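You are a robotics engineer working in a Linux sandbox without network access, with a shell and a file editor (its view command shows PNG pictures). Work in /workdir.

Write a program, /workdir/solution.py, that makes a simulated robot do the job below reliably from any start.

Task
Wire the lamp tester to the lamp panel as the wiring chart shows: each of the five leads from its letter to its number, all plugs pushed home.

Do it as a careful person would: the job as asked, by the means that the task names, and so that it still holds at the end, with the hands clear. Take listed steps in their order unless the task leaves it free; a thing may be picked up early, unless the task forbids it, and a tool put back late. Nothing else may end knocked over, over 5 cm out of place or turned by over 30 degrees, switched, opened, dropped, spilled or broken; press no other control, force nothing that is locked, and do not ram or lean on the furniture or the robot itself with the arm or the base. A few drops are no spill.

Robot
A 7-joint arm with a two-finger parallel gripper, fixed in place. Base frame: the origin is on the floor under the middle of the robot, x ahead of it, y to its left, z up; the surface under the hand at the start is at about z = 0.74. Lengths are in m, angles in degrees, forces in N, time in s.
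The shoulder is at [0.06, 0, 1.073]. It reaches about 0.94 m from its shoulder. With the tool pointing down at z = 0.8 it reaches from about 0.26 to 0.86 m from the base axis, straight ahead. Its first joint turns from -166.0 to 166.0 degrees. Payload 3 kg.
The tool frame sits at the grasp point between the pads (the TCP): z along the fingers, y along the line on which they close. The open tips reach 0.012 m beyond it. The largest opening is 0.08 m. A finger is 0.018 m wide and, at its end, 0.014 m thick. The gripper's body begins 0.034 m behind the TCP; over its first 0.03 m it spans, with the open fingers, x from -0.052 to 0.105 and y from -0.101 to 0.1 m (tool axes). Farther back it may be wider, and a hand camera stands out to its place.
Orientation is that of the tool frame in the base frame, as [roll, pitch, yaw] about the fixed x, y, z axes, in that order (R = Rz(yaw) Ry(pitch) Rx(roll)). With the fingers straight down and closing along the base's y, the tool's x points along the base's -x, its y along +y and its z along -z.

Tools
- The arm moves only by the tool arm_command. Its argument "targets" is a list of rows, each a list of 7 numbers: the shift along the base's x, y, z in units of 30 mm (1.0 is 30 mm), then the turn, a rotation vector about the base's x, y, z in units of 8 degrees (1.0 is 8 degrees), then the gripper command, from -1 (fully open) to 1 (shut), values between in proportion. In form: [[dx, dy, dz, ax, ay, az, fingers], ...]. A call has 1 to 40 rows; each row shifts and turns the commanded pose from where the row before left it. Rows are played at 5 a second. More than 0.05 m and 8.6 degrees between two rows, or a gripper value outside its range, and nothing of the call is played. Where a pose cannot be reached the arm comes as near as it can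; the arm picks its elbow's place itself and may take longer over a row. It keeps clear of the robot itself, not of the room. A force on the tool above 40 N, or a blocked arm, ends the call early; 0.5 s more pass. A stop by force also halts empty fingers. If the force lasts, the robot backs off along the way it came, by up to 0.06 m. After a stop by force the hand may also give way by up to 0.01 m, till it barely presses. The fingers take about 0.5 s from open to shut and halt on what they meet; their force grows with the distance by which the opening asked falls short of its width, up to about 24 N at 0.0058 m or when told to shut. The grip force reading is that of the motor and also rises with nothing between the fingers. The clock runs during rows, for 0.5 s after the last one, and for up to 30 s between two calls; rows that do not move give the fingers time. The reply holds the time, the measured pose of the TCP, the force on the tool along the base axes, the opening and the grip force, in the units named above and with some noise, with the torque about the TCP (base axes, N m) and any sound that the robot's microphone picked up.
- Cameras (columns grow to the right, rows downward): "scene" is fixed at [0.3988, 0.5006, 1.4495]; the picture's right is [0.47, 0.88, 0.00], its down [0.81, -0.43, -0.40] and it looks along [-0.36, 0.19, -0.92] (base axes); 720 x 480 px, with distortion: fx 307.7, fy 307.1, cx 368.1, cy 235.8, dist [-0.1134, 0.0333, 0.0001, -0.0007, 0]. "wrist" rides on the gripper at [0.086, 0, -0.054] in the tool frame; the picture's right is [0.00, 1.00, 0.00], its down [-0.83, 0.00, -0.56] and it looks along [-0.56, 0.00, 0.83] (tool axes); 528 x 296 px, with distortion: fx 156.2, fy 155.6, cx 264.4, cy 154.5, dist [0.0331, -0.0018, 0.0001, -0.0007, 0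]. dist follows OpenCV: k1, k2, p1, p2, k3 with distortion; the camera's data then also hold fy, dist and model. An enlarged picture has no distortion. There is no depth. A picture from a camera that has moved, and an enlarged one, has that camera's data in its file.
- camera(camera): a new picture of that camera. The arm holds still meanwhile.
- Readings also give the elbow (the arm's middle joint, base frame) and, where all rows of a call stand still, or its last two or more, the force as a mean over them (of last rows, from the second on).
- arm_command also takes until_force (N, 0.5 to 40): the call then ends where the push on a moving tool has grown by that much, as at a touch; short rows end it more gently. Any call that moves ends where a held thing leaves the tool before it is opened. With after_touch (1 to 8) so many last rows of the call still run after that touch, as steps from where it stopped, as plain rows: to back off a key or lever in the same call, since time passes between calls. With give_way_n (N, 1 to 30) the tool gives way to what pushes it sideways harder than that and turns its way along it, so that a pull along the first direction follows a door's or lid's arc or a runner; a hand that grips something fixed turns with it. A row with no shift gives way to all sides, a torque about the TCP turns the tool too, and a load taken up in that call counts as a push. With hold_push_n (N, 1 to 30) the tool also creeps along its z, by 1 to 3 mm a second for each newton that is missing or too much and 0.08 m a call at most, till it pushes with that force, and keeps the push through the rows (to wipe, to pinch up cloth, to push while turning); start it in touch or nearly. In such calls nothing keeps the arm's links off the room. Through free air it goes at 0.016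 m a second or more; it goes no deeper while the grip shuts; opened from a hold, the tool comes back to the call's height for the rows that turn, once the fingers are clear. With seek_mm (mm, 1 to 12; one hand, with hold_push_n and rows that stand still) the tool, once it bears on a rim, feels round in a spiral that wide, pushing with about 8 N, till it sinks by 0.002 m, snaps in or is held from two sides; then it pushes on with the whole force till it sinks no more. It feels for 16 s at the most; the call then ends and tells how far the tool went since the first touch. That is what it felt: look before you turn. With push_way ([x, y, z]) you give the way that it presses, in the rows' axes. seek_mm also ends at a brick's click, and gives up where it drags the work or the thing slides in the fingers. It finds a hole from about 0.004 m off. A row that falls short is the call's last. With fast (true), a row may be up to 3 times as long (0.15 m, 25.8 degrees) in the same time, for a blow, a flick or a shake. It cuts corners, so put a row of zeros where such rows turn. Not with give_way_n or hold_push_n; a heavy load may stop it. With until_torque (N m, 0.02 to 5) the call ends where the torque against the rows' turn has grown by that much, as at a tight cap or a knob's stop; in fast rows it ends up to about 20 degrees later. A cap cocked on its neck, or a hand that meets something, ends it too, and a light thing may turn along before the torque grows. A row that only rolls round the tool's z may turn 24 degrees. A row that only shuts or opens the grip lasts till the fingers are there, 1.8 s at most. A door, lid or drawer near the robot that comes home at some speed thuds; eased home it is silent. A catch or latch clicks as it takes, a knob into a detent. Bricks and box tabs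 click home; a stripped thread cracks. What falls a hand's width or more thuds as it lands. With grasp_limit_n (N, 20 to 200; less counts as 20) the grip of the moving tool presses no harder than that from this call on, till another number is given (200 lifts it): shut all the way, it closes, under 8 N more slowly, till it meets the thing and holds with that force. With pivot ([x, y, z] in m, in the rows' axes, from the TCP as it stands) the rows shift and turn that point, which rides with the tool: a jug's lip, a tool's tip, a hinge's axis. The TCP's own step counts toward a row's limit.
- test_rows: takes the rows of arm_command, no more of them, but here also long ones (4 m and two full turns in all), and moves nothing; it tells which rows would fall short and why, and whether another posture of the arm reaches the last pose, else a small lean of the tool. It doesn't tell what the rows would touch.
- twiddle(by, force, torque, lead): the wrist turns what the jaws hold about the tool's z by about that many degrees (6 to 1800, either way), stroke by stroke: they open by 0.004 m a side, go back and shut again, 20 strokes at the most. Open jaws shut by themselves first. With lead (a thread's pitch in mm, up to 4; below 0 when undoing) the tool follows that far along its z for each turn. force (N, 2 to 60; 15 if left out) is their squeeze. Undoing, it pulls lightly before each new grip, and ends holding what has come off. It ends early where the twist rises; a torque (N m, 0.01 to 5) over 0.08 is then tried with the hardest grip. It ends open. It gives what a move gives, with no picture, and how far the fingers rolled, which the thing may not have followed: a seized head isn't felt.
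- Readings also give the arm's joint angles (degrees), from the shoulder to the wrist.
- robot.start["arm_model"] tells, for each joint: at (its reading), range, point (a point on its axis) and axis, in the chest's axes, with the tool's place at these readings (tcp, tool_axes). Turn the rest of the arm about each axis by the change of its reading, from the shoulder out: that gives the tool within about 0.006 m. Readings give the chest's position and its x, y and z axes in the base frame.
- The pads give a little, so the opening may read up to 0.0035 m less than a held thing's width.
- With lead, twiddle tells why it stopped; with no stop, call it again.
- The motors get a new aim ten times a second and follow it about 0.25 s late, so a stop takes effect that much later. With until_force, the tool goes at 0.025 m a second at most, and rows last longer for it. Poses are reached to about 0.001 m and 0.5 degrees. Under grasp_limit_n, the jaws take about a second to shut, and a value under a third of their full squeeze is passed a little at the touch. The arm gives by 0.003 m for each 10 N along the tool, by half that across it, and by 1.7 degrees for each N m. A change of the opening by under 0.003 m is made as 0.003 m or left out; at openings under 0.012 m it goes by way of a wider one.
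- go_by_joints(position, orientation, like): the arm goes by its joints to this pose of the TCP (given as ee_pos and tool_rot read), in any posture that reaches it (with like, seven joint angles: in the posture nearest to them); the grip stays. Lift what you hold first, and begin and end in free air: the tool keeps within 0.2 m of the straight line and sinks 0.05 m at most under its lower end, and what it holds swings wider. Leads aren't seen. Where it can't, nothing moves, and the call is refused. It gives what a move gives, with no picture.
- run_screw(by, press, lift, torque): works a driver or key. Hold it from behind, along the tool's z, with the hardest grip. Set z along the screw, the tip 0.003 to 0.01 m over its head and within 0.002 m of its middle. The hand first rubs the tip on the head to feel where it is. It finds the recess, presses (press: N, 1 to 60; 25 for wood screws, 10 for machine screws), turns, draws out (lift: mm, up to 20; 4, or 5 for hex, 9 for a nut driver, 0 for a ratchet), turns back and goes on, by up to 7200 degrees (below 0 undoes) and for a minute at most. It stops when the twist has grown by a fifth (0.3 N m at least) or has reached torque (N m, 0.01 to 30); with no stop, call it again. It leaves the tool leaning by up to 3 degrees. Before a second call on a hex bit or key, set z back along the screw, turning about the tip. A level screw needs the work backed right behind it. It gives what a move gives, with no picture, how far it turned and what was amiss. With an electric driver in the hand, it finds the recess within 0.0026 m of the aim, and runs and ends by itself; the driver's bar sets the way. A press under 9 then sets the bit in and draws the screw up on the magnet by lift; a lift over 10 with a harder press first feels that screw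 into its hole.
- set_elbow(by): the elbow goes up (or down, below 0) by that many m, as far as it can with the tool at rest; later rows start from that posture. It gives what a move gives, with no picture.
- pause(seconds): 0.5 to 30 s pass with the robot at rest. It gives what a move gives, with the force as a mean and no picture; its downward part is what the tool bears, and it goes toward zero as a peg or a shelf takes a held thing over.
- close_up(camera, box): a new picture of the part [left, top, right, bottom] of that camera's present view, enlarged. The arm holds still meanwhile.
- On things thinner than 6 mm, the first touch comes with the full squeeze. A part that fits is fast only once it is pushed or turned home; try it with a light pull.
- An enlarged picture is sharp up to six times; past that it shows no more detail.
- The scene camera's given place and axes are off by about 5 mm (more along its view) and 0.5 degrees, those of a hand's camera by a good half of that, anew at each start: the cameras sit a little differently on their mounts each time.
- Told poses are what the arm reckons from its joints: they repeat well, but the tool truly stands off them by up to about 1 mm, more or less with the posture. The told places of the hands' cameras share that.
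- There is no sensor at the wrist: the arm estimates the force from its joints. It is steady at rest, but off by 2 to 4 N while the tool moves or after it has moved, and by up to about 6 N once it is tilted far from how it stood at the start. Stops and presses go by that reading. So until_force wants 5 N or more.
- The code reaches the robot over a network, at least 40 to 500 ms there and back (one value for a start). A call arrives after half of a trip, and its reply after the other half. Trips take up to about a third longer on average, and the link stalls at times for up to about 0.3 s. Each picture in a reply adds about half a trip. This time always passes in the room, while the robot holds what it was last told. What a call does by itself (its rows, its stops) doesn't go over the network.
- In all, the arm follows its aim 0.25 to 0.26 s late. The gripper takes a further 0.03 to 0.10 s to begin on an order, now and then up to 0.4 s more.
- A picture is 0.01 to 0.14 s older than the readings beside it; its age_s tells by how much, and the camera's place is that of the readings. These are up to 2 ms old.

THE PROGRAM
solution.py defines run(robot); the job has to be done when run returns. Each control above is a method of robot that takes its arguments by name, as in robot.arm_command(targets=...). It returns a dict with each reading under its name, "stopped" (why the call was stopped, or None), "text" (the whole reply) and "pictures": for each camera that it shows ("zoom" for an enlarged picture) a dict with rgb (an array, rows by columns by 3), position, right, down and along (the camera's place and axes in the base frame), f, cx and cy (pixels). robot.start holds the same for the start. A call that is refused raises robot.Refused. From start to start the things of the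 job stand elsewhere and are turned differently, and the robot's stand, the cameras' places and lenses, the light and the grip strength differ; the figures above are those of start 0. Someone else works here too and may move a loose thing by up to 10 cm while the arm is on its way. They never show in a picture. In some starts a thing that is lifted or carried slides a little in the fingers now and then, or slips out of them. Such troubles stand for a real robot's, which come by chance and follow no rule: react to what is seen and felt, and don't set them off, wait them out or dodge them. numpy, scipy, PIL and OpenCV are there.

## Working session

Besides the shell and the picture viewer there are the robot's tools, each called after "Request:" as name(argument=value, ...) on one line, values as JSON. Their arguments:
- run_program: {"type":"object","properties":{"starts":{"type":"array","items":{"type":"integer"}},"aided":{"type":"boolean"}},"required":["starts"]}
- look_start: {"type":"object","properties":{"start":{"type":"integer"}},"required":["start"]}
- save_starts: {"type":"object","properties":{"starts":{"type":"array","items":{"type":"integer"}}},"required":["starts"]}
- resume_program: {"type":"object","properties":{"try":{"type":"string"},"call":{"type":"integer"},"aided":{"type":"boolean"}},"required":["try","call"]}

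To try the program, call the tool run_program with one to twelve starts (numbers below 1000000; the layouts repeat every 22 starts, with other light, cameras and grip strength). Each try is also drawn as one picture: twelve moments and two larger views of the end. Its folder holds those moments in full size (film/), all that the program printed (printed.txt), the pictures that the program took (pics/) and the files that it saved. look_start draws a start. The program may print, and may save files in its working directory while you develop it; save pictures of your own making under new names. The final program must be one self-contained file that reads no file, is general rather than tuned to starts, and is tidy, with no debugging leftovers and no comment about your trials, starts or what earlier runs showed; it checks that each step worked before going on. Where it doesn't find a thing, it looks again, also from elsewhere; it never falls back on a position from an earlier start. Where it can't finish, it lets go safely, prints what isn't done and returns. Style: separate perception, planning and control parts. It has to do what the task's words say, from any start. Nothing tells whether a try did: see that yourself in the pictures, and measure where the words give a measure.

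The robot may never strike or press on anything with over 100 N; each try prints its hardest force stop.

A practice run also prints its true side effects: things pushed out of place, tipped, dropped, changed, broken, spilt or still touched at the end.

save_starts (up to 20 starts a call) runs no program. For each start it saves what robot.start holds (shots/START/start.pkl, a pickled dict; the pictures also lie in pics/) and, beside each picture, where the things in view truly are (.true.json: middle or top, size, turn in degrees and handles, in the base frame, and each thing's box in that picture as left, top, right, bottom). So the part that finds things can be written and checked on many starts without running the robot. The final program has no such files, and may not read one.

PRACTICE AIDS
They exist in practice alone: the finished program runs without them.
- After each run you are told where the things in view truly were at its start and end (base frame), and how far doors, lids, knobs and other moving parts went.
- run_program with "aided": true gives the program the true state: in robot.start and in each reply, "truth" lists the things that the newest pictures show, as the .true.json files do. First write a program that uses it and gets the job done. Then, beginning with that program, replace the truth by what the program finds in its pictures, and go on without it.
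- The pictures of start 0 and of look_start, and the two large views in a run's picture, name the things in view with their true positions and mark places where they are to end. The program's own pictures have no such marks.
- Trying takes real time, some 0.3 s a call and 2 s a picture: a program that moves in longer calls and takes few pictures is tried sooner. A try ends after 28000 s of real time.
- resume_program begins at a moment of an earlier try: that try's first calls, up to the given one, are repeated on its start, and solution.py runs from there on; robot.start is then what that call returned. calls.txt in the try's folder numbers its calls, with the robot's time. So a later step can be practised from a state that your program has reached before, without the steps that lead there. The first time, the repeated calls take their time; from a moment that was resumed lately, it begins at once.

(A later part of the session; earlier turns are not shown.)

```bash
cd /workdir; cat src/00_head.py src/60_arm.py
```

```text
"""Wire the lamp tester to the lamp panel as the wiring chart shows.

The hand camera finds the two boxes, measures their sockets and reads the chart. Then each lead is
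lifted clear of the others and laid back on top of them, and its plugs are pushed into the panel
and the tester. The job is done when a last look shows all ten plugs home.

The file has four parts: the shapes of the things, perception, planning and control.
Lengths are in metres and angles in degrees, in the base frame unless told otherwise.
"""
import re
from dataclasses import dataclass, replace
from functools import cache
from itertools import combinations, islice, permutations, product

import cv2
import numpy as np
from scipy import ndimage
from scipy.optimize import least_squares
from scipy.spatial.transform import Rotation


# ======================================================================================
# Shapes of the things
# ======================================================================================

UP = np.array([0.0, 0.0, 1.0])
BENCH_Z = 0.74

# A box has a row of five sockets in its front. The panel has a lamp on its top for each of them.
BOX_LENGTH, BOX_DEPTH, BOX_HEIGHT = 0.204, 0.078, 0.086
SOCKET_PITCH, SOCKET_HEIGHT, RING_RADIUS = 0.038, 0.040, 0.009
SOCKET_OFFSETS = SOCKET_PITCH * np.arange(-2, 3)
LAMP_WIDTH, LAMP_LENGTH, LAMP_HEIGHT = 0.013, 0.060, 0.088

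# A plug is measured from the middle of its body: the pin lies ahead and the cord's boot behind.
PLUG_RADIUS, BODY_HALF = 0.006, 0.014
PIN_RADIUS, PIN_END, BOOT_END = 0.0026, 0.024, -0.024
CORD_RADIUS, LEAD_LENGTH = 0.0016, 0.478
COLOURS = ("red", "yellow", "green", "blue", "white")

# How far from its socket a cord begins to sag, and how far from it the cord meets the bench.
SAG_START, SAG_END = 0.048, 0.186

# The hand camera in the tool frame.
CAMERA_PLACE = np.array([0.086, 0.0, -0.054])


def level(heading):
    """The horizontal unit vector with that heading."""
    return np.array([np.cos(np.radians(heading)), np.sin(np.radians(heading)), 0.0])


def heading_of(vector):
    return float(np.degrees(np.arctan2(vector[1], vector[0])))


def wrap(angle):
    return (angle + 180.0) % 360.0 - 180.0


def block_corners(low, high):
    return np.array([[x, y, z] for x in (low[0], high[0]) for y in (low[1], high[1])
                     for z in (low[2], high[2])])


def box_points(middle, *halves):
    """The corners of a region round a middle point, given by its half edges."""
    points = np.array([middle])
    for half in halves:
        points = np.vstack([points + half, points - half])
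    return points


def finger_blocks(opening):
    """Each finger's pad and link, as the low and high corners of blocks in the tool frame."""
    blocks = []
    for side in (-1.0, 1.0):
        for wide, inner, outer, back, front in ((0.009, 0.0, 0.0145, -0.007, 0.012),
                                                (0.0105, 0.008, 0.021, -0.016, -0.007),
                                                (0.0105, 0.008, 0.026, -0.034, -0.016)):
            span = sorted([side * (opening / 2 + inner), side * (opening / 2 + outer)])
            blocks.append((np.array([-wide, span[0], back]), np.array([wide, span[1], front])))
    return blocks


@dataclass(frozen=True)
class Frame:
    """The place of a thing and its axes, as columns. A plug's are its pin, its left and its up."""
    origin: np.ndarray
    axes: np.ndarray

    @classmethod
    def level(cls, origin, heading):
        return cls(origin, np.column_stack([level(heading), level(heading + 90.0), UP]))

    def at(self, local):
        return self.origin + np.asarray(local) @ self.axes.T

    def local(self, points):
        return (np.asarray(points) - self.origin) @ self.axes

    def carrying(self, inner):
        """A frame that is given within this one, as seen from the room."""
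        return Frame(self.at(inner.origin), self.axes @ inner.axes)

    def holding(self, outer):
        """A frame of the room, as seen from within this one."""
        return Frame(self.local(outer.origin), self.axes.T @ outer.axes)


@dataclass(frozen=True)
class Pose:
    """A pose of the TCP, the camera towards the heading.

    The fingers point down, tipped forward by tilt; the wrist then leans to the left by lean.
    The heading is not wrapped, so that it also tells which way round the wrist is turned.
    """
    position: np.ndarray
    heading: float
    tilt: float = 0.0
    lean: float = 0.0

    @property
    def axes(self):
        angles = [self.heading, 180.0 - self.lean, self.tilt]
        return Rotation.from_euler("ZXY", angles, degrees=True).as_matrix()

    @property
    def frame(self):
        return Frame(self.position, self.axes)

    def shifted(self, shift):
        return replace(self, position=self.position + shift)

    def towards(self, other, share):
        return Pose(*(mine + share * (theirs - mine) for mine, theirs in (
            (self.position, other.position), (self.heading, other.heading),
            (self.tilt, other.tilt), (self.lean, other.lean))))

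    def placing(self, local, point):
        """The same orientation, with that point of the tool at this point of the room."""
        return replace(self, position=point - self.axes @ local)


@dataclass
class Box:
    """A box with five sockets: the middle socket, and the heading that leads into it."""
    centre: np.ndarray
    heading: float

    @property
    def inward(self):
        return level(self.heading)

    @property
    def right(self):
        return level(self.heading - 90.0)

    def socket(self, index):
        return self.centre + SOCKET_OFFSETS[index] * self.right


@dataclass(eq=False)
class Socket:
    """A socket, the colour of the lead that belongs in it, and whether a plug sits in it."""
    name: str
    mouth: Frame
    colour: str
    filled: bool = False

    @property
    def heading(self):
        return heading_of(self.mouth.axes[:, 0])

    def plug(self, gap=0.0):
        """Where a plug is that stands that far short of home."""
        return Frame(self.mouth.at([-BODY_HALF - gap, 0.0, 0.0]), self.mouth.axes)


class Trouble(Exception):
    """A step did not work."""


# ======================================================================================
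# Control
# ======================================================================================

# Forces in N: one that ends a move as a touch, one that seats a plug, and one for feeling it in.
TOUCH_FORCE, PUSH_FORCE, FEEL_FORCE = 8.0, 26.0, 22.0
# The least and most that the opening reads with a cord, and with a plug, between the pads.
CORD_HOLD, PLUG_HOLD = (0.0005, 0.0085), (0.0098, 0.0132)


class Arm:
    """Moves the tool through poses, works the fingers and takes pictures."""

    def __init__(self, robot):
        self.robot = robot
        self.reply = robot.start
        self.opening = float(robot.start["width"])
        self.mount = np.zeros(6)
        self.sounds = []
        self.shoulder = np.add(robot.start["chest position"], robot.start["arm_model"]["point"][1])
        self.lens = robot.start["pictures"]["wrist"]
        self.camera_in_tool = self.frame.holding(camera_frame(self.lens))
        self.tool_in_camera = camera_frame(self.lens).holding(self.frame)
        azimuth = heading_of(self.position)
        heading = azimuth + (heading_of(self.axes[:, 0]) - azimuth - 40.0) % 360.0 + 40.0
        self.pose = Pose(self.position, heading)
        self.aim = (self.position, self.pose.axes)

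    @property
    def position(self):
        return np.array(self.reply["ee_pos"], float)

    @property
    def axes(self):
        return Rotation.from_euler("xyz", self.reply["tool_rot"], degrees=True).as_matrix()

    @property
    def frame(self):
        return Frame(self.position, self.axes)

    @property
    def width(self):
        return float(self.reply["width"])

    def row(self, shift=(0.0, 0.0, 0.0), turn=(0.0, 0.0, 0.0)):
        grip = float(np.clip(1.0 - self.opening / 0.04, -1.0, 1.0))
        return [*map(float, np.divide(shift, 0.03)), *map(float, np.divide(turn, 8.0)), grip]

    def steps(self, poses, stride, turn):
        """The poses that the rows end in, on the way through the given ones."""
        steps, last = [], self.pose
        for pose in poses:
            angle = np.linalg.norm([pose.heading - last.heading, pose.tilt - last.tilt,
                                    pose.lean - last.lean])
            distance = np.linalg.norm(pose.position - last.position)
            count = int(max(1, np.ceil(distance / stride), np.ceil(angle / turn)))
            steps += [last.towards(pose, (n + 1) / count) for n in range(count)]
            last = pose
        return steps

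    def rows(self, steps):
        """The rows that lead from the present aim through the steps."""
        rows, (position, axes) = [], self.aim
        for step in steps:
            turn = Rotation.from_matrix(step.axes @ axes.T).as_rotvec(degrees=True)
            rows.append(self.row(step.position - position, turn))
            position, axes = step.position, step.axes
        return rows

    def send(self, rows, **options):
        self.reply = self.robot.arm_command(targets=rows, **options)
        if self.reply.get("heard"):
            self.sounds += re.findall("[a-z]+", str(self.reply["heard"]))

    def heard(self, sound):
        """Whether that sound was heard since it was last asked for."""
        count = len(self.sounds)
        self.sounds = [other for other in self.sounds if other != sound]
        return len(self.sounds) < count

    def in_reach(self, *poses):
        rows = self.rows(self.steps(poses, 0.06, 20.0))
        return len(rows) <= 40 and "every row is in reach" in self.robot.test_rows(targets=rows)["text"]

    def move(self, *poses, stride=0.03, turn=6.5, **options):
        """Goes through the poses; tells whether it got to the last without being stopped."""
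        steps = self.steps(poses, stride, turn)
        for first in range(0, len(steps), 40):
            part = steps[first:first + 40]
            self.send(self.rows(part), **options)
            if self.reply["stopped"] or "out of reach" in self.reply["text"]:
                self.take_over(part)
                return False
            self.pose, self.aim = part[-1], (part[-1].position, part[-1].axes)
        return True

    def take_over(self, steps):
        """Goes on from where the tool truly is, after a move that fell short."""
        def miss(step):
            return (np.linalg.norm(step.position - self.position)
                    + 0.1 * np.linalg.norm(step.axes - self.axes))
        self.pose = replace(min([self.pose, *steps], key=miss), position=self.position)
        self.aim = (self.position, self.axes)

    def go(self, *poses, **options):
        if not self.move(*poses, **options):
            raise Trouble(f"the arm fell short: {self.reply['stopped'] or 'out of reach'}")

    def settle(self):
        """Takes out what is left between the pose asked and the pose reached, in free air."""
        for _ in range(4):
            shift = np.linalg.norm(self.pose.position - self.position)
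            turn = np.degrees(Rotation.from_matrix(self.pose.axes @ self.axes.T).magnitude())
            if shift < 0.0004 and turn < 0.5:
                return
            if shift > 0.04 or turn > 30.0:
                break
            self.aim = (self.position, self.axes)
            count = int(max(shift / 0.02, turn / 6.0)) + 1
            row = np.array(self.rows([self.pose])[0])
            row[:6] *= 0.85 / count
            self.send([row.tolist()] * count + [self.row()])
            self.aim = (self.pose.position, self.pose.axes)
        if np.linalg.norm(self.pose.position - self.position) > 0.002:
            raise Trouble("the arm is held off its aim")

    def ease(self):
        """Takes the aim back to where the tool is, so that it no longer presses."""
        self.move(replace(self.pose, position=self.position))

    def rest(self):
        self.send([self.row()])

    def grip(self, opening):
        """Opens or shuts the fingers. A jolt halts them; then they are told once more."""
        if opening != self.opening:
            self.opening = opening
            self.rest()
            if self.reply["stopped"]:
                self.take_over([])
                self.rest()

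    def look(self, points=None):
        """A view from the hand camera, enlarged as far as still shows all the points."""
        self.rest()
        if points is None:
            picture = self.robot.camera(camera="wrist")["pictures"]["wrist"]
        else:
            picture = self.robot.close_up(camera="wrist", box=self.zoom_box(points))["pictures"]["zoom"]
        return View(picture, self.mount, (camera_frame(picture).carrying(self.tool_in_camera), self.width))

    def zoom_box(self, points):
        """The part of the hand camera's present view that holds the points."""
        camera = self.frame.carrying(self.camera_in_tool)
        told = dict(self.lens, position=camera.origin, **dict(zip(("right", "down", "along"), camera.axes.T)))
        size = np.array(self.lens["rgb"].shape[1::-1])
        pixels = np.clip(View(told, self.mount).pixels(points), 0, size)
        low, high = pixels.min(0), pixels.max(0)
        half = size / 2 * np.clip(((high - low) / size).max(), 1 / 6, 1.0)
        middle = np.clip((low + high) / 2, half, size - half)
        return [int(round(edge)) for edge in (*(middle - half), *(middle + half))]
```

```bash
cd /workdir; sed -n 1,330p src/70_work.py
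```

```text
def camera_at(point, heading, tilt, lean=0.0):
    """The pose that has the hand camera at the point."""
    return Pose(point, heading, tilt, lean).placing(CAMERA_PLACE, point)


class Setup:
    """Finds the boxes, measures their sockets and reads the chart."""

    # The box, the camera's place (right, out, up) from its middle socket, and the turn, tilt and lean.
    SOCKET_VIEWS = [(0, 0.0, 0.16, 0.12, 0, 62, 0), (0, 0.05, 0.11, 0.15, 25, 40, 0),
                    (0, 0.0, 0.085, 0.12, 0, 36, 0), (1, -0.03, 0.16, 0.12, 0, 62, 0),
                    (1, -0.07, 0.12, 0.15, -15, 40, 15), (1, -0.02, 0.085, 0.12, 0, 36, 0)]

    def __init__(self, arm):
        self.arm = arm

    def room(self):
        """Where something is not made out, it begins again with the camera a little elsewhere."""
        for nudge, steeper in ((0.0, 0.0), (0.015, 6.0), (-0.015, 12.0)):
            try:
                boxes, fronts = self.measure(self.find_boxes(), nudge, steeper)
                chart = self.chart(boxes, fronts)
            except Trouble as trouble:
                print(f"Looking again: {trouble}.")
                continue
            sockets = [Socket(f"socket {index + 1} of the {name}", Frame.level(box.socket(index), box.heading), colour)
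                       for colour, indices in chart.items()
                       for name, box, index in zip(("tester", "panel"), boxes, indices)]
            return Room(boxes, sockets, self.arm.shoulder)
        raise Trouble("the boxes and the wiring chart were not made out")

    def panel_guesses(self):
        """Where the panel may be, by the first pictures and then by looks round the bench."""
        guesses = [find_panel(View(picture)) for picture in self.arm.robot.start["pictures"].values()]
        yield max(guesses, key=lambda guess: guess[1])
        for azimuth in (55.0, 25.0, 80.0, -5.0):
            if self.arm.move(Pose(0.48 * level(azimuth) + 1.08 * UP, azimuth + 90.0, 38.0)):
                yield find_panel(self.arm.look())

    def find_boxes(self):
        """The tester and the panel, roughly, from a look at where the panel may be."""
        for panel, score in self.panel_guesses():
            for out, height in ((0.12, 0.36), (0.06, 0.32)) if score > 0.55 else ():
                middle = panel.centre - 0.11 * panel.right
                self.arm.move(camera_at(middle - out * panel.inward + height * UP, panel.heading, 45.0))
                view = self.arm.look(box_points(middle + 0.05 * UP + 0.04 * panel.inward,
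                                                0.36 * panel.right, 0.12 * panel.inward))
                panel = find_panel(view)[0] or panel
                tester = find_tester(view, panel)
                if tester is not None:
                    return [tester, panel]
        raise Trouble("the tester and the panel were not found")

    def measure(self, boxes, nudge, steeper):
        """Looks at the sockets from several sides, which also tells how the camera sits.

        Gives the boxes as measured and a view of the front of each.
        """
        arm = self.arm
        sightings, fronts, misfit = [], {}, np.inf
        for number, right, out, up, turn, tilt, lean in self.SOCKET_VIEWS:
            box = boxes[number]
            eye = box.centre + (right + nudge) * box.right - out * box.inward + up * UP
            arm.go(camera_at(eye, box.heading + turn, tilt + steeper, lean))
            view = arm.look(box_points(box.centre + 0.012 * UP, 0.105 * box.right, 0.035 * UP))
            pixels = find_sockets(view, box)
            if len(pixels) >= 3:
                sightings.append((view.picture, number, pixels))
                fronts.setdefault(number, view.picture)
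                arm.mount, boxes, misfit = adjust(sightings, boxes)
        if len(sightings) < 5 or misfit >= 0.8:
            raise Trouble("the sockets could not be measured")
        return boxes, [View(fronts[number], arm.mount) for number in range(2)]

    def chart(self, boxes, fronts):
        """For each colour, the indices of its sockets on the tester and on the panel."""
        labels = [socket_labels(view, box) for view, box in zip(fronts, boxes)]
        box, middle = boxes[0], (boxes[0].centre + boxes[1].centre) / 2
        for right, out, height in ((0.0, 0.08, 0.26), (-0.06, 0.04, 0.30), (0.06, 0.12, 0.22)):
            self.arm.go(camera_at(middle + right * box.right - out * box.inward + height * UP, box.heading, 80.0))
            view = self.arm.look(box_points(middle + 0.26 * box.inward + 0.08 * UP, 0.26 * box.right,
                                            0.13 * UP + 0.07 * box.inward))
            chart = read_chart(view, labels)
            if chart is not None:
                return chart
        raise Trouble("the wiring chart could not be read")


class Wiring:
    """Takes the plugs one by one and pushes them home.

    way_down is a pose in which what the fingers carry can be laid down, and seated tells
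    what gap was seen at each plug when it was newly home.
    """

    # The camera's place (right, out, height) and the hand's tilt for a view of the whole bench.
    SURVEY_SPOTS = [(0.02, 0.17, 0.31, 23.0), (-0.1, 0.16, 0.28, 20.0), (0.13, 0.16, 0.28, 20.0),
                    (0.02, 0.26, 0.24, 45.0)]
    MOST_STEPS, MOST_FAILURES = 80, 14

    def __init__(self, arm, room):
        self.arm, self.room = arm, room
        self.planner = Planner(room)
        self.hue = None
        self.way_down = None
        self.seated = {}
        self.failures = 0

    def run(self):
        """Goes on step by step. After a step that went wrong it lets go and looks afresh."""
        for _ in range(self.MOST_STEPS):
            try:
                if self.step():
                    return
                self.failures = 0
            except (Trouble, self.arm.robot.Refused) as trouble:
                print(f"Trying again: {trouble}.")
                self.let_go()
                self.failures += 1
                if self.failures == self.MOST_FAILURES:
                    break
        raise Trouble("too many steps went wrong")

    def step(self):
        """Goes for a plug, or looks at the plugged ones after a pop and at the end; tells whether all is done."""
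        room = self.room
        complete = len(room.filled) == len(room.sockets)
        if not (self.arm.heard("pop") or complete):
            self.do_next()
        elif self.inspect() and complete:
            self.look_down(room.spot(0.0, 0.17), 0.31, room.heading)
            return True
        return False

    # ---- looking

    def travel(self, *poses):
        """Goes to the poses by way of a height that clears the boxes."""
        room = self.room
        above = [room.raised(pose, max(TRAVEL_HEIGHT, pose.position[2] - room.bench))
                 for pose in (self.arm.pose, poses[0])]
        self.arm.go(*above, *poses)

    def look_down(self, point, height, heading, tilt=USUAL_TILT):
        """Brings the camera that high over the point, or as nearly over it as the arm reaches."""
        upright = camera_at(point + height * UP, max(heading, heading_of(point) + 55.0), tilt)
        target = upright.frame.local(point)
        pose = self.room.leaning(lambda lean: replace(upright, lean=lean).placing(target, point))
        if pose is None:
            raise Trouble("a place to look from is out of reach")
        self.travel(pose)

    def survey(self, right, out, height, tilt):
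        """The whole bench in front of the boxes, seen from over that spot."""
        room = self.room
        self.arm.grip(PLUG_OPENING)
        self.look_down(room.spot(right, out), height, room.heading, tilt)
        middle = room.spot(0.02, 0.175, CORD_RADIUS)
        view = self.arm.look(box_points(middle, 0.29 * level(room.heading + 90.0), 0.185 * level(room.heading)))
        bench = BenchMap(view, Sheet.flat(middle, room.heading, 0.62, 0.39, 0.001), room)
        self.hue = bench.hue
        room.mark_edges(bench)
        return bench

    def close_look(self, plug):
        """The bench round a plug, seen from right above it, and that plug as it lies now, or None."""
        room = self.room
        heading = room.heading + np.clip(wrap(plug.heading - room.heading), -20.0, 45.0)
        plug = replace(plug, centre=room.spot(room.right(plug.centre), room.out(plug.centre), PLUG_RADIUS + 0.001))
        self.look_down(plug.centre, 0.191, heading)
        middle = plug.at(-0.01)
        view = self.arm.look(box_points(middle, 0.07 * level(heading), 0.1 * level(heading + 90.0)))
        bench = BenchMap(view, Sheet.flat(middle, heading, 0.22, 0.18, 0.0005), room, self.hue)

        def distance(other):
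            return np.linalg.norm(other.centre - plug.centre)
        near = [other for other in bench.plugs(plug.colour) if distance(other) < 0.02]
        return bench, max(near, key=lambda other: other.score - 15.0 * distance(other), default=None)

    def look_at(self, plug):
        return self.arm.look(plug.at(block_corners((-0.034, -0.012, -0.006), (0.034, 0.012, 0.006))))

    def gauge(self, expected, spans, in_hand=False):
        """Measures a plug from near by: how it differs from what is expected, and its colour or None.

        With in_hand, the plug is expected in the tool frame.
        """
        view = self.look_at(self.arm.frame.carrying(expected) if in_hand else expected)
        gauge = PlugGauge(view, view.hand[0].carrying(expected) if in_hand else expected)
        terms, score = gauge.fit(spans)
        return terms, colour_of(top_colours(view, gauge.moved(terms), 0.002, 0.012)) if score > 0.3 else None

    # ---- one plug from the bench

    def find_job(self):
        """The view of the bench and the next job. Where that is unsure, or none has worked, it looks from elsewhere."""
        spots, found = self.SURVEY_SPOTS, []
        for n in range(len(spots)):
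            bench = self.survey(*spots[(self.failures // 2 + n) % len(spots)])
            job = self.planner.next_job(bench)
            if job is not None and self.planner.trust(job.plug) > 0.65:
                return bench, job
            found += [(bench, job)] if job else []
        if not found:
            raise Trouble("no loose plug is in view")
        return max(found, key=lambda sight: self.planner.trust(sight[1].plug))

    def do_next(self):
        """Plugs in one plug, or moves it to where that can be done."""
        bench, job = self.find_job()
        self.planner.attempts.append(job.plug)
        landing = Spots(self.room, bench, job).landing() if job.afresh else None
        grasp, pose = self.pick_up(job, bench) if job.source is None else (self.pull_out(job), None)
        if pose is None:
            self.plug_in(grasp, job.socket, landing)
        else:
            self.move_plug(grasp, pose)

    def pick_up(self, job, bench):
        """Takes hold of the job's lead; gives the grasp, and the pose to leave it in unless it can be plugged in."""
        near, plug = self.close_look(job.plug)
        if plug is None:
            self.planner.phantoms.append(job.plug)
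            if job.plug.score < 0.7 or job.plug.count_in(self.planner.phantoms) < 2:
                raise Trouble(f"the {job.plug.colour} plug is not where it was seen")
        for grasp, pose in self.planner.ways(job, bench, near, plug)[:20]:
            if self.arm.in_reach(self.room.raised(grasp.entry, TRAVEL_HEIGHT), grasp.entry, grasp.pose):
                self.take(grasp)
                if not grasp.on_cord:
                    self.check_alone(grasp)
                return grasp, pose
        raise Trouble(f"there is no way to take the {job.plug.colour} plug")

    def pull_out(self, job):
        """Pulls the job's plug out of the socket that it is in; gives the grasp."""
        socket = job.source
        home = self.home(socket, USUAL_HOLD)
        seated = Grasp(job.plug, home, home, 0.018, socket.plug(), 0.0, 0.0)
        pulled = replace(seated, pose=home.shifted(-0.03 * level(socket.heading)), lying=socket.plug(0.03))
        self.take(seated)
        self.carry(pulled, pulled.pose, stride=0.003)
        self.arm.heard("pop")
        socket.filled = False
        return pulled

    def take(self, grasp):
        """Comes down on the lead and closes the fingers on it."""
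        arm = self.arm
        self.planner.tried.append(grasp.entry)
        arm.grip(grasp.opening)
        self.travel(grasp.entry.shifted(0.02 * UP))
        arm.settle()
        arm.move(grasp.entry, stride=0.004, until_force=TOUCH_FORCE)
        if arm.position[2] > grasp.entry.position[2] + 0.002:
            raise Trouble(f"the fingers met something above the {grasp.plug.colour} plug")
        slide = grasp.pose.position - grasp.entry.position
        if slide.any() and not arm.move(arm.pose.shifted(slide), stride=0.004, until_force=TOUCH_FORCE):
            raise Trouble(f"the fingers met something beside the {grasp.plug.colour} plug")
        arm.grip(0.0)
        self.check_hold(grasp.plug.colour, grasp.on_cord)

    def check_alone(self, grasp):
        """Makes sure that no other cord lies on the plug between the pads."""
        middle = grasp.lying.local(grasp.pose.position)[0]
        back, front = max(middle - 0.006, -0.012), min(middle + 0.01, 0.012)
        colours = top_colours(self.look_at(grasp.lying), grasp.lying, back, front)
        if np.mean([colour_of(rgb) != grasp.plug.colour for rgb in colours]) > 0.18:
            raise Trouble(f"another cord lies on the {grasp.plug.colour} plug")

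    def check_hold(self, colour, on_cord=False):
        least, most = CORD_HOLD if on_cord else PLUG_HOLD
        if not least < self.arm.width < most:
            raise Trouble(f"the {colour} lead is not held properly")

    def carry(self, grasp, *poses, stride=0.015):
        """Goes through the poses, and makes sure that the lead is still held."""
        moved = self.arm.move(*poses, stride=stride, turn=5.0)
        self.check_hold(grasp.plug.colour, grasp.on_cord)
        if not moved:
            raise Trouble(f"the {grasp.plug.colour} lead could not be carried")

    def lift(self, grasp, height):
        """The poses that draw the plug back from under what lies ahead of it, and raise it."""
        room = self.room
        start = grasp.pose.shifted(0.004 * UP)
        drawn = start.shifted(0.006 * UP - grasp.draw * level(heading_of(grasp.lying.axes[:, 0])))
        if not room.free(drawn, 0.012):
            drawn = start
        drawn = drawn.shifted(level(room.heading) * min(room.out(drawn.position) - 0.075, 0.0))
        self.way_down = room.raised(drawn, min(start.position[2] - room.bench, 0.023))
        return start, drawn, room.raised(drawn, height)

    def move_plug(self, grasp, pose):
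        """Carries the lead low over the bench and lets go in the pose."""
        room = self.room
        height = grasp.pose.position[2] - room.bench + (0.016 if grasp.on_cord else 0.025)
        self.carry(grasp, *self.lift(grasp, height), room.raised(pose, height), pose.shifted(0.008 * UP))
        self.arm.move(pose, stride=0.004, until_force=TOUCH_FORCE)
        self.release(0.0)

    def hang_free(self, grasp):
        """Lifts the lead till it hangs free, well inside the bench's edge.

        It rises nose up and close to the boxes, so that plugged cords that lie over it slip off.
        Where it catches, it gets slack and rises again: near the edge from beyond that, and last with more pull.
        """
        arm, room = self.arm, self.room
        taken = room.right(grasp.pose.position)
        right = max(taken, room.left_edge + 0.14)
        aside = room.left_edge - 0.04 if taken < right else right
        self.carry(grasp, *self.lift(grasp, CARRY_HEIGHT), room.aloft(room.spot(right, 0.1), 0.11, grasp.pose.tilt),
                   room.aloft(room.spot(right, 0.075), 0.135, 70.0), room.aloft(room.spot(right, 0.055), 0.18))
        for place, force in ((right, TOUCH_FORCE), (aside, TOUCH_FORCE), (right, 2.0 * TOUCH_FORCE)):
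            spot, height = room.spot(place, 0.055), arm.pose.position[2] - room.bench
            free = arm.move(room.aloft(spot, height), room.aloft(spot, HANG_HEIGHT + 0.07),
                            stride=0.015, turn=5.0, until_force=force)
            self.check_hold(grasp.plug.colour)
            if free:
                return
            self.carry(grasp, room.raised(arm.pose, max(arm.position[2] - room.bench - 0.08, 0.16)))
        raise Trouble(f"the {grasp.plug.colour} lead is caught")

    def lay_afresh(self, grasp, landing):
        """Lets the far plug of the hanging lead down at the landing, and lays the cord from there.

        The far plug comes down slowly, which stills its swing.
        """
        room, over = self.room, landing.at([0.02, -0.01, 0.0])
        self.carry(grasp, room.aloft(over, HANG_HEIGHT + 0.06), room.aloft(over, HANG_HEIGHT + 0.015))
        self.carry(grasp, room.aloft(over, HANG_HEIGHT - 0.012), stride=0.0015)
```

```bash
cd /workdir; sed -n 330,470p src/70_work.py; diff -r src src_037 && echo same; cmp lib.py sol_keep.py && echo libsame
```

```text
        self.carry(grasp, room.aloft(over, HANG_HEIGHT - 0.012), stride=0.0015)
        self.carry(grasp, room.aloft(landing.at([-LAY_RUN - 0.03, 0.0, 0.0]), HANG_HEIGHT - LAY_RUN))

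    def plug_in(self, grasp, socket, landing):
        """Brings the held plug to its socket, by way of the landing if there is one, and pushes it home."""
        arm, room = self.arm, self.room
        held = grasp.held
        held = replace(held, origin=held.origin + arm.axes.T @ UP * (grasp.pose.position[2] - arm.position[2]))
        inward = level(socket.heading)
        above = self.home(socket, held).shifted(-0.05 * inward + (CARRY_HEIGHT - SOCKET_HEIGHT) * UP)
        if landing is None:
            self.carry(grasp, *self.lift(grasp, above.position[2] - room.bench), above)
        else:
            self.hang_free(grasp)
            self.lay_afresh(grasp, landing)
            self.carry(grasp, above.shifted(0.06 * UP - 0.05 * inward), above)
        for attempt in range(3):
            held = self.measure_held(held, socket.colour)
            if self.insert(socket, held, feel=attempt > 0):
                break
            self.carry(grasp, arm.pose.shifted(-0.03 * inward), above)
        else:
            raise Trouble(f"the plug does not go into {socket.name}")
        socket.filled = True
        self.seated.pop(socket, None)
        self.planner.forget(socket.colour)
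        self.release(0.004)
        self.see_home(socket)

    # ---- at a socket

    def home(self, socket, held):
        pose = self.room.plugging(socket, held)
        if pose is None:
            raise Trouble(f"{socket.name} is out of reach")
        return pose

    def measure_held(self, held, colour):
        """Where the plug truly is in the fingers. Height and pitch are seen less sharply than the rest."""
        terms, seen = self.gauge(held, (0.009, 0.0015, 0.006, 16.0, 2.0), in_hand=True)
        if seen != colour:
            raise Trouble(f"what the fingers hold is not a {colour} plug")
        ahead, _, up, pitch, _ = terms
        up = up + 0.001 if abs(up + 0.0015) > 0.0012 else -0.0005
        return held.carrying(PlugGauge.change(np.array([ahead, 0.0, up, pitch * (abs(pitch) > 1.5), 0.0])))

    def insert(self, socket, held, feel):
        """Brings the pin before the socket and pushes, or feels for the hole; tells whether it snapped in."""
        arm = self.arm
        home, inward = self.home(socket, held), level(socket.heading)
        before = home.shifted(-0.017 * inward)
        arm.go(self.room.raised(before, arm.pose.position[2] - self.room.bench), before, stride=0.012)
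        arm.settle()
        arm.heard("snap")
        if feel:
            arm.move(home.shifted(-0.006 * inward), stride=0.0012, until_force=6.0)
            arm.send([arm.row()] * 3, hold_push_n=FEEL_FORCE, seek_mm=4.0, push_way=inward.tolist())
            arm.take_over([home])
        else:
            self.push(home, inward)
        self.check_hold(socket.colour)
        return arm.heard("snap")

    def push(self, home, inward):
        if self.arm.move(home.shifted(OVERTRAVEL * inward), stride=0.0012, until_force=PUSH_FORCE):
            self.arm.ease()

    def release(self, back):
        """Opens the fingers and raises them, that far back from the boxes."""
        arm = self.arm
        self.way_down = None
        arm.grip(PLUG_OPENING)
        arm.go(arm.pose.shifted(0.02 * UP - back * level(self.room.heading)), stride=0.01)

    def gap(self, socket):
        """How far the plug in a socket stands short of home; None where there is none."""
        self.look_down(socket.mouth.at([-0.03, 0.0, 0.0]), 0.158, socket.heading)
        terms, seen = self.gauge(socket.plug(0.003), (0.005, 0.002, 0.004, 3.0, 2.0))
        return 0.003 - terms[0] if seen == socket.colour else None

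    def see_home(self, socket):
        """Looks at a plug in its socket and pushes it again if it has come back; tells whether all was well."""
        for attempt in range(3):
            gap = self.gap(socket)
            socket.filled = gap is not None
            if gap is None:
                return False
            if gap < min(self.seated.get(socket, np.inf) + 0.0006, 0.0015):
                self.seated.setdefault(socket, gap)
                return attempt == 0
            self.push_again(socket, gap)
        return False

    def push_again(self, socket, gap):
        """Takes a plug that stands that far short of home and pushes it in."""
        arm = self.arm
        home, inward = self.home(socket, USUAL_HOLD), level(socket.heading)
        pose = home.shifted(-gap * inward)
        self.seated.pop(socket, None)
        arm.grip(PLUG_OPENING)
        self.travel(pose.shifted(0.02 * UP))
        arm.settle()
        if arm.move(pose, stride=0.004, until_force=TOUCH_FORCE):
            arm.grip(0.0)
            socket.filled = arm.width > 0.008
            self.push(home, inward)
        self.release(0.004)

    def inspect(self):
        """Looks at all the plugs that should be in; tells whether all was well."""
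        sockets = sorted(self.room.filled, key=lambda socket: self.room.right(socket.mouth.origin))
        return all([self.see_home(socket) for socket in sockets])

    def let_go(self):
        """Lays down what the fingers still hold, and raises the hand clear."""
        arm, room = self.arm, self.room
        if self.way_down is not None and arm.width > CORD_HOLD[0]:
            clear = arm.pose.shifted(level(room.heading) * min(room.out(arm.position) - 0.075, 0.0))
            low = self.way_down.position[2] - room.bench
            height = max(clear.position[2] - room.bench, low + 0.02)
            arm.move(clear, room.raised(clear, height), room.raised(self.way_down, height), stride=0.015, turn=5.0)
            arm.move(room.raised(arm.pose, low), stride=0.005, until_force=TOUCH_FORCE)
        self.way_down = None
        arm.grip(PLUG_OPENING + 0.002)
        if not arm.move(room.raised(arm.pose, max(TRAVEL_HEIGHT, arm.position[2] - room.bench)), stride=0.015):
            arm.move(replace(arm.pose, position=room.spot(0.0, 0.17, 0.2)), stride=0.015)


def run(robot):
    arm, room = Arm(robot), None
    try:
        room = Setup(arm).room()
        Wiring(arm, room).run()
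        print("All five leads are plugged in as the chart shows.")
    except (Trouble, robot.Refused) as trouble:
        missing = [socket.name for socket in room.sockets if not socket.filled] if room else ["all sockets"]
        print(f"Not done: {trouble}. Without a plug: {', '.join(missing) or 'none, but not all are seen home'}.")
same
libsame
```

```bash
cd /workdir; cat src/50_plan.py | sed -n 1,330p
```

```text
# ======================================================================================
# Planning
# ======================================================================================

# The gripper's body and its camera, as the low and high corners of blocks in the tool frame.
HAND_BLOCKS = [((-0.022, -0.103, -0.060), (0.022, 0.103, -0.034)),
               ((-0.031, -0.103, -0.110), (0.031, 0.103, -0.060)),
               ((-0.053, -0.025, -0.081), (-0.022, 0.025, -0.045)),
               ((0.022, -0.018, -0.091), (0.111, 0.018, -0.051))]

# Heights of the TCP over the bench that clear the boxes, and the plugs in their sockets.
TRAVEL_HEIGHT, CARRY_HEIGHT = 0.108, 0.072
# Heights of the finger tips over the bench: at a plug, at one with cords beside it, and at a cord.
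LOW_TIPS, HIGH_TIPS, CORD_TIPS = 0.0012, 0.0044, 0.0004
# An opening that takes a plug and still passes between its neighbours in a box.
PLUG_OPENING = 0.02
# How far past home a push aims, as the arm gives under it.
OVERTRAVEL = 0.016

# The tilt at which the camera sees a held plug well, and where the plug then is in the tool frame.
USUAL_TILT = 29.0
USUAL_HOLD = Pose(np.array([-0.006, 0.0, 0.0095]), 0.0, USUAL_TILT).frame.holding(Frame.level(np.zeros(3), 0.0))
TILT_COSTS = {22.0: 0.04, USUAL_TILT: 0.0, 38.0: 0.1}

# A lead with both plugs in runs straight out to a knee at each end, and closes in two legs.
DRAPE_KNEE, DRAPE_LEG = 0.075, 0.167
# The hand's tilt while a lead hangs from it, its height when the far plug meets the bench,
# and the length of cord that is then laid out in line with that plug.
HANG_TILT, HANG_HEIGHT, LAY_RUN = 95.0, 0.478, 0.12
# Places along a plug and the start of its cord that the fingers need to get at.
TRAIL = np.array([0.0, -0.015, -0.03, -0.045])


@cache
def hand_points(opening):
    """Points all over the outside of the hand, in the tool frame."""
    points = []
    for low, high in finger_blocks(opening) + HAND_BLOCKS:
        spans = [np.linspace(a, b, int((b - a) / 0.006) + 2) for a, b in zip(low, high)]
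        grid = np.reshape(np.meshgrid(*spans), (3, -1)).T
        points.append(grid[((grid == low) | (grid == high)).any(1)])
    return np.vstack(points)


def pad_drop(tilt):
    """How far the pads' lowest corner lies below the TCP."""
    return 0.012 * np.cos(np.radians(tilt)) + 0.009 * np.sin(np.radians(tilt))


def pad_span(tilt, height):
    """From where to where, ahead of the TCP, the pads reach within that height of their tips."""
    sine, cosine = np.sin(np.radians(tilt)), np.cos(np.radians(tilt))
    corner = 0.012 * sine - 0.009 * cosine
    return corner - height * sine / cosine, corner + min(height * cosine / max(sine, 1e-6), 0.018 * cosine)


class Room:
    """The bench, the boxes and their sockets: what the hand must clear and where it can go."""

    def __init__(self, boxes, sockets, shoulder):
        self.boxes, self.sockets, self.shoulder = boxes, sockets, shoulder
        self.heading = boxes[0].heading + wrap(boxes[1].heading - boxes[0].heading) / 2
        self.front = Frame.level((boxes[0].centre + boxes[1].centre) / 2 - UP * SOCKET_HEIGHT, self.heading)
        self.bench = self.front.origin[2]
        self.left_edge, self.front_edge = -np.inf, np.inf

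    @property
    def filled(self):
        return [socket for socket in self.sockets if socket.filled]

    @property
    def wired(self):
        """The colours of the leads that have both plugs in."""
        return [colour for colour in COLOURS if all(socket.filled for socket in self.ends(colour))]

    def ends(self, colour):
        return [socket for socket in self.sockets if socket.colour == colour]

    def partner(self, socket):
        return next(other for other in self.ends(socket.colour) if other is not socket)

    def spot(self, right, out, height=0.0):
        """A point to the right of the boxes' middle, out from their fronts and above the bench."""
        return self.front.at([-out, -right, height])

    def right(self, point):
        return -self.front.local(point)[..., 1]

    def out(self, point):
        return -self.front.local(point)[..., 0]

    def mark_edges(self, bench):
        """Takes the bench's edges from a view of all of it."""
        top = bench.points[bench.top]
        self.left_edge, self.front_edge = self.right(top).min(), self.out(top).max()

    def exposure(self, point):
        """From 0 to 1, how easily a plug at that point would go over an edge of the bench."""
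        return ramp(np.maximum(self.left_edge - self.right(point), self.out(point) - self.front_edge), -0.07, -0.04)

    def raised(self, pose, height):
        return pose.shifted(UP * (self.bench + height - pose.position[2]))

    def unwound(self, heading, point):
        """That heading as the wrist must turn to it over the point."""
        least = heading_of(point) + 20.0
        return least + (heading - least) % 360.0

    def stretch(self, pose):
        """How far the wrist is from the shoulder in the pose."""
        tool = pose.axes[:, 2]
        flange = pose.position - 0.21 * tool - self.shoulder
        along = flange @ tool
        return np.hypot(along, np.linalg.norm(flange - along * tool) - 0.088)

    def reaches(self, pose):
        """Whether the arm is long enough for the pose and its wrist turns that far."""
        turn = pose.heading - heading_of(pose.position)
        return self.stretch(pose) < 0.713 and 44.0 - 0.4 * pose.tilt < turn < 375.0

    def clearance(self, pose, opening, plugged):
        """How far the hand, coming down into the pose, stays from the boxes and from plugs in those sockets."""
        points = pose.frame.at(hand_points(round(opening, 3)))
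        gaps = []
        for box in self.boxes:
            local = Frame.level(box.centre, box.heading).local(points)
            beyond = np.column_stack([-local[:, 0], np.abs(local[:, 1]) - BOX_LENGTH / 2,
                                      local[:, 2] - (LAMP_HEIGHT - SOCKET_HEIGHT)])
            gaps.append(beyond.max(1).min())
        for socket in plugged:
            local = socket.mouth.local(points)
            local[:, 2] = np.maximum(local[:, 2], 0.0)
            for length, radius in ((2 * BODY_HALF, PLUG_RADIUS), (BODY_HALF - BOOT_END, 0.003)):
                beside = local - np.outer(np.clip(local[:, 0], radius - length, 0.0), [1.0, 0.0, 0.0])
                gaps.append(np.linalg.norm(beside, axis=1).min() - radius + 0.001)
        return min(gaps)

    def free(self, pose, opening):
        """Whether the hand can come down into the pose and rise from it again."""
        return (self.reaches(pose) and self.stretch(self.raised(pose, TRAVEL_HEIGHT)) > 0.235
                and self.clearance(pose, opening, self.filled) > 0.004)

    def leaning(self, pose_at):
        """The first pose in reach as the wrist leans more and more to either side, or None."""
        poses = (pose_at(side * lean) for lean in range(0, 29, 2) for side in (1.0, -1.0))
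        return next((pose for pose in poses if self.reaches(pose)), None)

    def plugging(self, socket, held=USUAL_HOLD):
        """The pose that holds a plug home in the socket, leaning no more than the reach asks for."""
        pitch = np.degrees(np.arctan2(held.axes[2, 0], held.axes[0, 0]))
        heading = self.unwound(socket.heading, socket.mouth.origin)
        pushed = self.leaning(lambda lean: Pose(UP, heading, pitch, lean).placing(
            held.origin, socket.plug(-OVERTRAVEL).origin))
        return pushed and pushed.placing(held.origin, socket.plug().origin)

    def aloft(self, point, height, tilt=HANG_TILT):
        """The pose that high over the point, or as little to the left of it as the reach asks for."""
        for left in np.arange(0.0, 0.5, 0.02):
            position = self.spot(self.right(point) - left, self.out(point), height)
            pose = self.leaning(lambda lean: Pose(position, self.unwound(self.heading, position), tilt, lean))
            if pose is not None:
                return pose
        raise Trouble("there is no room to lift the lead")

    def drape(self, colour):
        """The corners of the V in which a lead comes to lie once both its plugs are in."""
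        first, second = [socket.mouth.origin for socket in self.ends(colour)]
        out = -level(self.heading)
        depth = np.sqrt(max(DRAPE_LEG ** 2 - ((second - first) ** 2).sum() / 4, 0.0))
        return np.array([first, first + DRAPE_KNEE * out, (first + second) / 2 + (DRAPE_KNEE + depth) * out,
                         second + DRAPE_KNEE * out, second])

    def drape_gaps(self, bench, colours):
        """How far each cell of a map lies outside the Vs of those leads."""
        inside = np.zeros(bench.sheet.shape, np.uint8)
        for colour in colours:
            cv2.fillPoly(inside, [np.round(bench.sheet.cells(self.drape(colour))).astype(np.int32)], 1)
        return bench.distances(inside > 0)

    def snugness(self, bench, cord_gaps, trails, sockets):
        """From 0 to 1 for each row of points, how near plugged cords or plugs in those sockets come to it."""
        gaps = bench.read(cord_gaps, trails)
        for socket in sockets:
            ahead, aside, _ = np.moveaxis(socket.mouth.local(trails), -1, 0)
            gaps = np.minimum(gaps, np.hypot(aside, np.maximum(-ahead - 0.05, 0.0)) - 0.012)
        return ramp(-gaps.min(-1), -0.035, -0.018)

    def is_cramped(self, socket):
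        """Whether the hand has to lean so far at the socket that other plugs would be in its way."""
        pose, others = self.plugging(socket), [other for other in self.sockets if other is not socket]
        return pose is not None and self.clearance(pose, PLUG_OPENING, others) < 0.004


@dataclass
class Grasp:
    """A way to take hold of a lead at or near one of its plugs.

    The open fingers come down at entry and slide from there to pose, which pushes crossing cords
    and neighbours off the plug. lying is where the plug is taken to be once the pads have lined it
    up, or once its cord is drawn straight. It is drawn back by draw before it is lifted. along is
    how far along the cord the fingers are from the plug, or 0 where they take the plug itself.
    """
    plug: Plug
    entry: Pose
    pose: Pose
    opening: float
    lying: Frame
    draw: float
    cost: float
    along: float = 0.0

    @property
    def on_cord(self):
        return self.along > 0.0

    @property
    def held(self):
        """The plug in the tool frame."""
        return self.pose.frame.holding(self.lying)


class Grasps:
    """The ways to take one plug, rated by what lies round it and by what has been tried there."""

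    def __init__(self, room, bench, plug, tried):
        self.room, self.bench, self.plug, self.tried = room, bench, plug, tried
        loose = not bench.hanging[plug.colour].any()
        self.cord = bench.cord(plug.colour, plug.at(BOOT_END), plug.heading + 180.0, 0.36 if loose else 0.24)
        own = (bench.stroke(plug.at(np.array([-0.010, 0.020])), 0.018) | bench.stroke(self.cord[:60], 0.008)
               | bench.stroke(np.vstack([plug.at(-0.010), self.cord[:2]]), 0.012))
        pin = bench.stroke(plug.at(np.array([0.017, 0.023])), 0.008)
        shades = {colour: lead * ~pin for colour, lead in bench.leads.items()}
        shades[plug.colour] = bench.plumbed(plug.colour, bench.shades[plug.colour] * ~own)
        leads = np.max(list(shades.values()), axis=0)
        hanging = np.max([shades[colour] * (bench.hanging[colour] > 0.01) for colour in COLOURS], axis=0)
        bulky = bench.opened((leads > 0.5) | (bench.foreign & ~own), 0.009)
        bulky |= (bench.grey > 0.5) & (bench.distances(bulky) < 0.012) & ~own & bench.top
        spine = bench.stroke(plug.at(np.array([BOOT_END - 0.004, 0.012])), 0.005)
        riding = np.max([shade * (bench.distances(bench.opened(shade > 0.5, 0.002) & spine) < 0.03)
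                         for shade in shades.values()], axis=0)
        self.body_layers = np.float32([leads, hanging, bulky, riding, 0.0 * leads])
        harmful = np.max([shade for colour, shade in shades.items() if colour != plug.colour or not loose], axis=0)
        self.cord_layers = np.float32([harmful, hanging, bulky, riding, bench.leads[plug.colour]])
        aheads = np.arange(0.0, 0.0341, 0.002)
        across = np.array([bench.read(leads, plug.at(aheads, left)) for left in (-0.005, 0.0, 0.005)])
        self.foremost_crossing = aheads[across.mean(0) > 0.25].max(initial=-1.0)

    def clutter(self, layers, point, heading, tilt, opening, tips, slide=0.0):
        """What would get under the fingers, which costs up to 1, or between them, which costs 3.

        The layers show leads, cords that hang from sockets, bulky things, cords that ride on the plug
        and the cord that is to be taken.
        """
        outer = opening / 2 + 0.016
        ahead, aside = np.meshgrid(np.arange(-0.024 - slide, 0.0181, 0.001), np.arange(-outer, outer, 0.001))
        points = Frame.level(point, heading).at(np.dstack([ahead, aside, 0.0 * ahead]))
        cells = self.bench.sheet.cells(points).astype(np.float32)
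        leads, hanging, bulky, riding, taken = (cv2.remap(layer, cells, None, cv2.INTER_LINEAR) for layer in layers)

        def within(height, swept=0.0):
            back, front = pad_span(tilt, height)
            return (ahead > back - swept - 0.0015) & (ahead < front + 0.0015)
        areas, weights = np.transpose([
            (leads[within(0.003)].sum() / 20.0, 1.0 if tips < 0.004 else 0.15),
            (taken[within(0.003) & (np.abs(aside) > opening / 2)].sum() / 20.0, 0.7),
            (leads[within(0.003, slide)].sum() / 60.0, 0.1 * (slide > 0.0)),
            (leads[within(0.014) & (np.abs(aside) < 0.005)].sum() / 20.0, 3.0),
            (hanging[within(0.028)].sum() / 25.0, 0.4),
            (hanging[within(0.028) & (np.abs(aside) < opening / 2 + 0.002)].sum() / 20.0, 2.0),
            (riding[within(0.014) & (np.abs(aside) < opening / 2 + 0.002)].sum() / 20.0, 2.0),
            (bulky[within(0.014)].sum() / 20.0, 3.0),
            (bulky[within(0.014, slide)].sum() / 200.0, 0.2 * (slide > 0.0))])
        return float((np.minimum(areas, 1.0) + 0.05 * areas) @ weights)

    def pose(self, point, heading, tilt, tips):
        position = np.array([*point[:2], self.room.bench + tips + pad_drop(tilt)])
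        return Pose(position, self.room.unwound(heading, point), tilt)

    def repetition(self, pose):
        """What it costs that grasps like this one have been tried before."""
        return sum(0.5 * np.exp(-(np.linalg.norm(old.position - pose.position) / 0.006) ** 2
                                - ((old.heading - pose.heading) / 25.0) ** 2) for old in self.tried)

    def on_body(self, offset, skew, tilt, tips, cost, slide=0.0):
        """The fingers take the plug that far ahead of its middle, turned from it by skew."""
        plug, slant = self.plug, (skew + 90.0) % 180.0 - 90.0
        angle = np.radians(abs(slant))
        opening = 2 * (PLUG_RADIUS / np.cos(angle) + 0.014 * np.tan(angle) + 0.004)
        pose = self.pose(plug.at(offset), plug.heading + skew, tilt, tips)
        entry = pose.shifted(slide * level(plug.heading))
        lying = Frame.level(plug.at(offset) - offset * level(plug.heading + slant), plug.heading + slant)
        cost += (self.clutter(self.body_layers, plug.at(offset + slide), pose.heading, tilt, opening, tips, slide)
                 + self.repetition(entry) + 0.4 * angle + 0.2 * (tips > LOW_TIPS)
                 + 2.0 * ramp(-plug.score, -0.75, -0.55))
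        draw = 0.036 if self.foremost_crossing > offset + slide else 0.008
        return Grasp(plug, entry, pose, opening, lying, draw, cost)

    def on_cord(self, index, skew, tilt):
        """The fingers open just wide enough for the piece of cord that passes between them."""
        plug, piece = self.plug, self.cord[max(index - 3, 0):index + 4]
        across = Frame.level(self.cord[index], heading_of(piece[0] - piece[-1]) + skew)
        aside = across.local(piece)[:, 1]
        point, opening = across.at([0.0, (aside.min() + aside.max()) / 2, 0.0]), np.ptp(aside) + 0.013
        pose = self.pose(point, heading_of(across.axes[:, 0]), tilt, CORD_TIPS)
        heading = heading_of(plug.centre - point)
        along = 0.004 * index - BOOT_END
        length = max((np.linalg.norm(plug.centre - point) + along) / 2, along - 0.03)
        cost = (1.5 * self.clutter(self.cord_layers, point, pose.heading, tilt, opening, CORD_TIPS)
                + self.repetition(pose) + 0.3 + 0.002 * index + 0.004 * tilt + 10.0 * opening)
        lying = Frame.level(point + length * level(heading), heading)
        return Grasp(plug, pose, pose, opening, lying, 0.008, cost, along)

    def in_room(self, grasps):
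        """Those of the grasps for which the hand has room, best first."""
        for grasp in sorted(grasps, key=lambda grasp: grasp.cost):
            if (self.room.free(grasp.pose, grasp.opening) and self.room.free(grasp.entry, grasp.opening)
                    and (grasp.on_cord or self.room.out(grasp.lying.at([PIN_END, 0.0, 0.0])) > -0.003)):
                yield grasp

    def for_plugging(self, socket, most_turn):
        """Grasps from which the plug can go into the socket with no more than that turn, best first."""
        ways = [(offset, 0.0) for offset in (-0.0035, -0.006, -0.0085, -0.011)]
        ways += [(-0.006, slide) for slide in (0.01, 0.017, 0.024, 0.031, 0.042, 0.054)]
        grasps = [self.on_body(offset, skew, tilt, tips, slide=slide, cost=12.0 * abs(offset + 0.006)
                               + TILT_COSTS[tilt] + 0.1 * (slide > 0.0) + 5.0 * slide)
                  for offset, slide in ways for skew in range(-36, 37, 12)
                  for tilt in TILT_COSTS for tips in (LOW_TIPS, HIGH_TIPS)]
        for grasp in self.in_room(grasps):
            end = self.room.plugging(socket, grasp.held)
            if end is not None and abs(end.heading - grasp.pose.heading) < most_turn:
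```

```bash
cd /workdir; ls runs | tail -14; grep -n -B6 -A8 "40 N" runs/037_start90/log.txt | cut -c1-420; sed -n 158,168p runs/037_start90/calls.txt | cut -c1-300
```

```text
035_start68
036_start68
037_start100
037_start104
037_start105
037_start108
037_start109
037_start110
037_start111
037_start68
037_start70
037_start82
037_start90
037_start92
45-[144 288s]  push True lean 0.0 plug-home [-0.   0.   0.8] w 0.0112 F [-0.5 -1.1  0.1]
46-[149 293s]  gauge [ 2.9  0.3 -0.3 -0.9  0.3] 0.5 blue truth (array([3.8, 0.7, 0.9]), 0, 91)
47-[152 297s] SURVEY y(356,37)h21s0.85 y(314,55)h22s0.73 g(-51,148)h-18s0.89 g(-93,133)h-18s0.85 g(-121,229)h165s0.46 b(64,97)h49s0.44 b(127,148)h34s0.43 b(41,73)h-156s0.43 w(84,43)h86s0.94 w(-17,43)h58s0.93
48-[152 297s] JOB white(84,43)h86s0.94 socket 3 of the panel
49-[155 306s]  close white(86,45)h85s1.00 (array([ 0.4, -0.5, -0.1]), 1, 90)
50-[156 306s]  grasp CORD cost 0.51 skew -92 tilt 0 off -126.5 tips 0.4 slide 0 draw 0.008
51:[163 320s]    cmd {} stop: stopped in row 1: the force on the tool passed its limit at 40 N (the readings are from after the stop); the commanded pose is now the measured one heard: None  F [-0.3, -1.4, 0.1] w 0.004
52-[164 322s]  took w 0.002 off [-0.2  0.3  1.2] F [-0.4 -1.4  0. ]
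53-[164 322s]  MOVE to (113,200) turn -45
54-[171 335s] SURVEY y(356,37)h21s0.84 y(314,55)h22s0.74 g(-50,148)h-18s0.88 g(-93,133)h-18s0.85 g(-121,231)h164s0.46 b(309,63)h-52s0.44 w(176,199)h-1s0.99 w(99,112)h28s0.96
55-[171 335s] JOB white(176,199)h-1s0.99 socket 3 of the panel
56-[174 342s]  close white(175,198)h0s1.00 (array([-0.3,  0.3, -0.1]), 0, 91)
57-[175 342s]  grasp body cost 0.00 skew 0 tilt 29 off -6.0 tips 1.2 slide 0 draw 0.036
58-[182 353s]  took w 0.0112 off [-0.3 -0.3  0.8] F [-1.9 -2.2  0.3]
59-[184 354s]  alone [('w', 144)]
158 314.6 s arm_command
159 315.7 s arm_command
160 316.8 s arm_command
161 318.0 s arm_command
162 319.9 s arm_command
163 320.8 s arm_command
164 322.2 s arm_command
165 326.9 s arm_command
166 328.2 s arm_command
167 329.4 s arm_command
168 330.7 s arm_command
```

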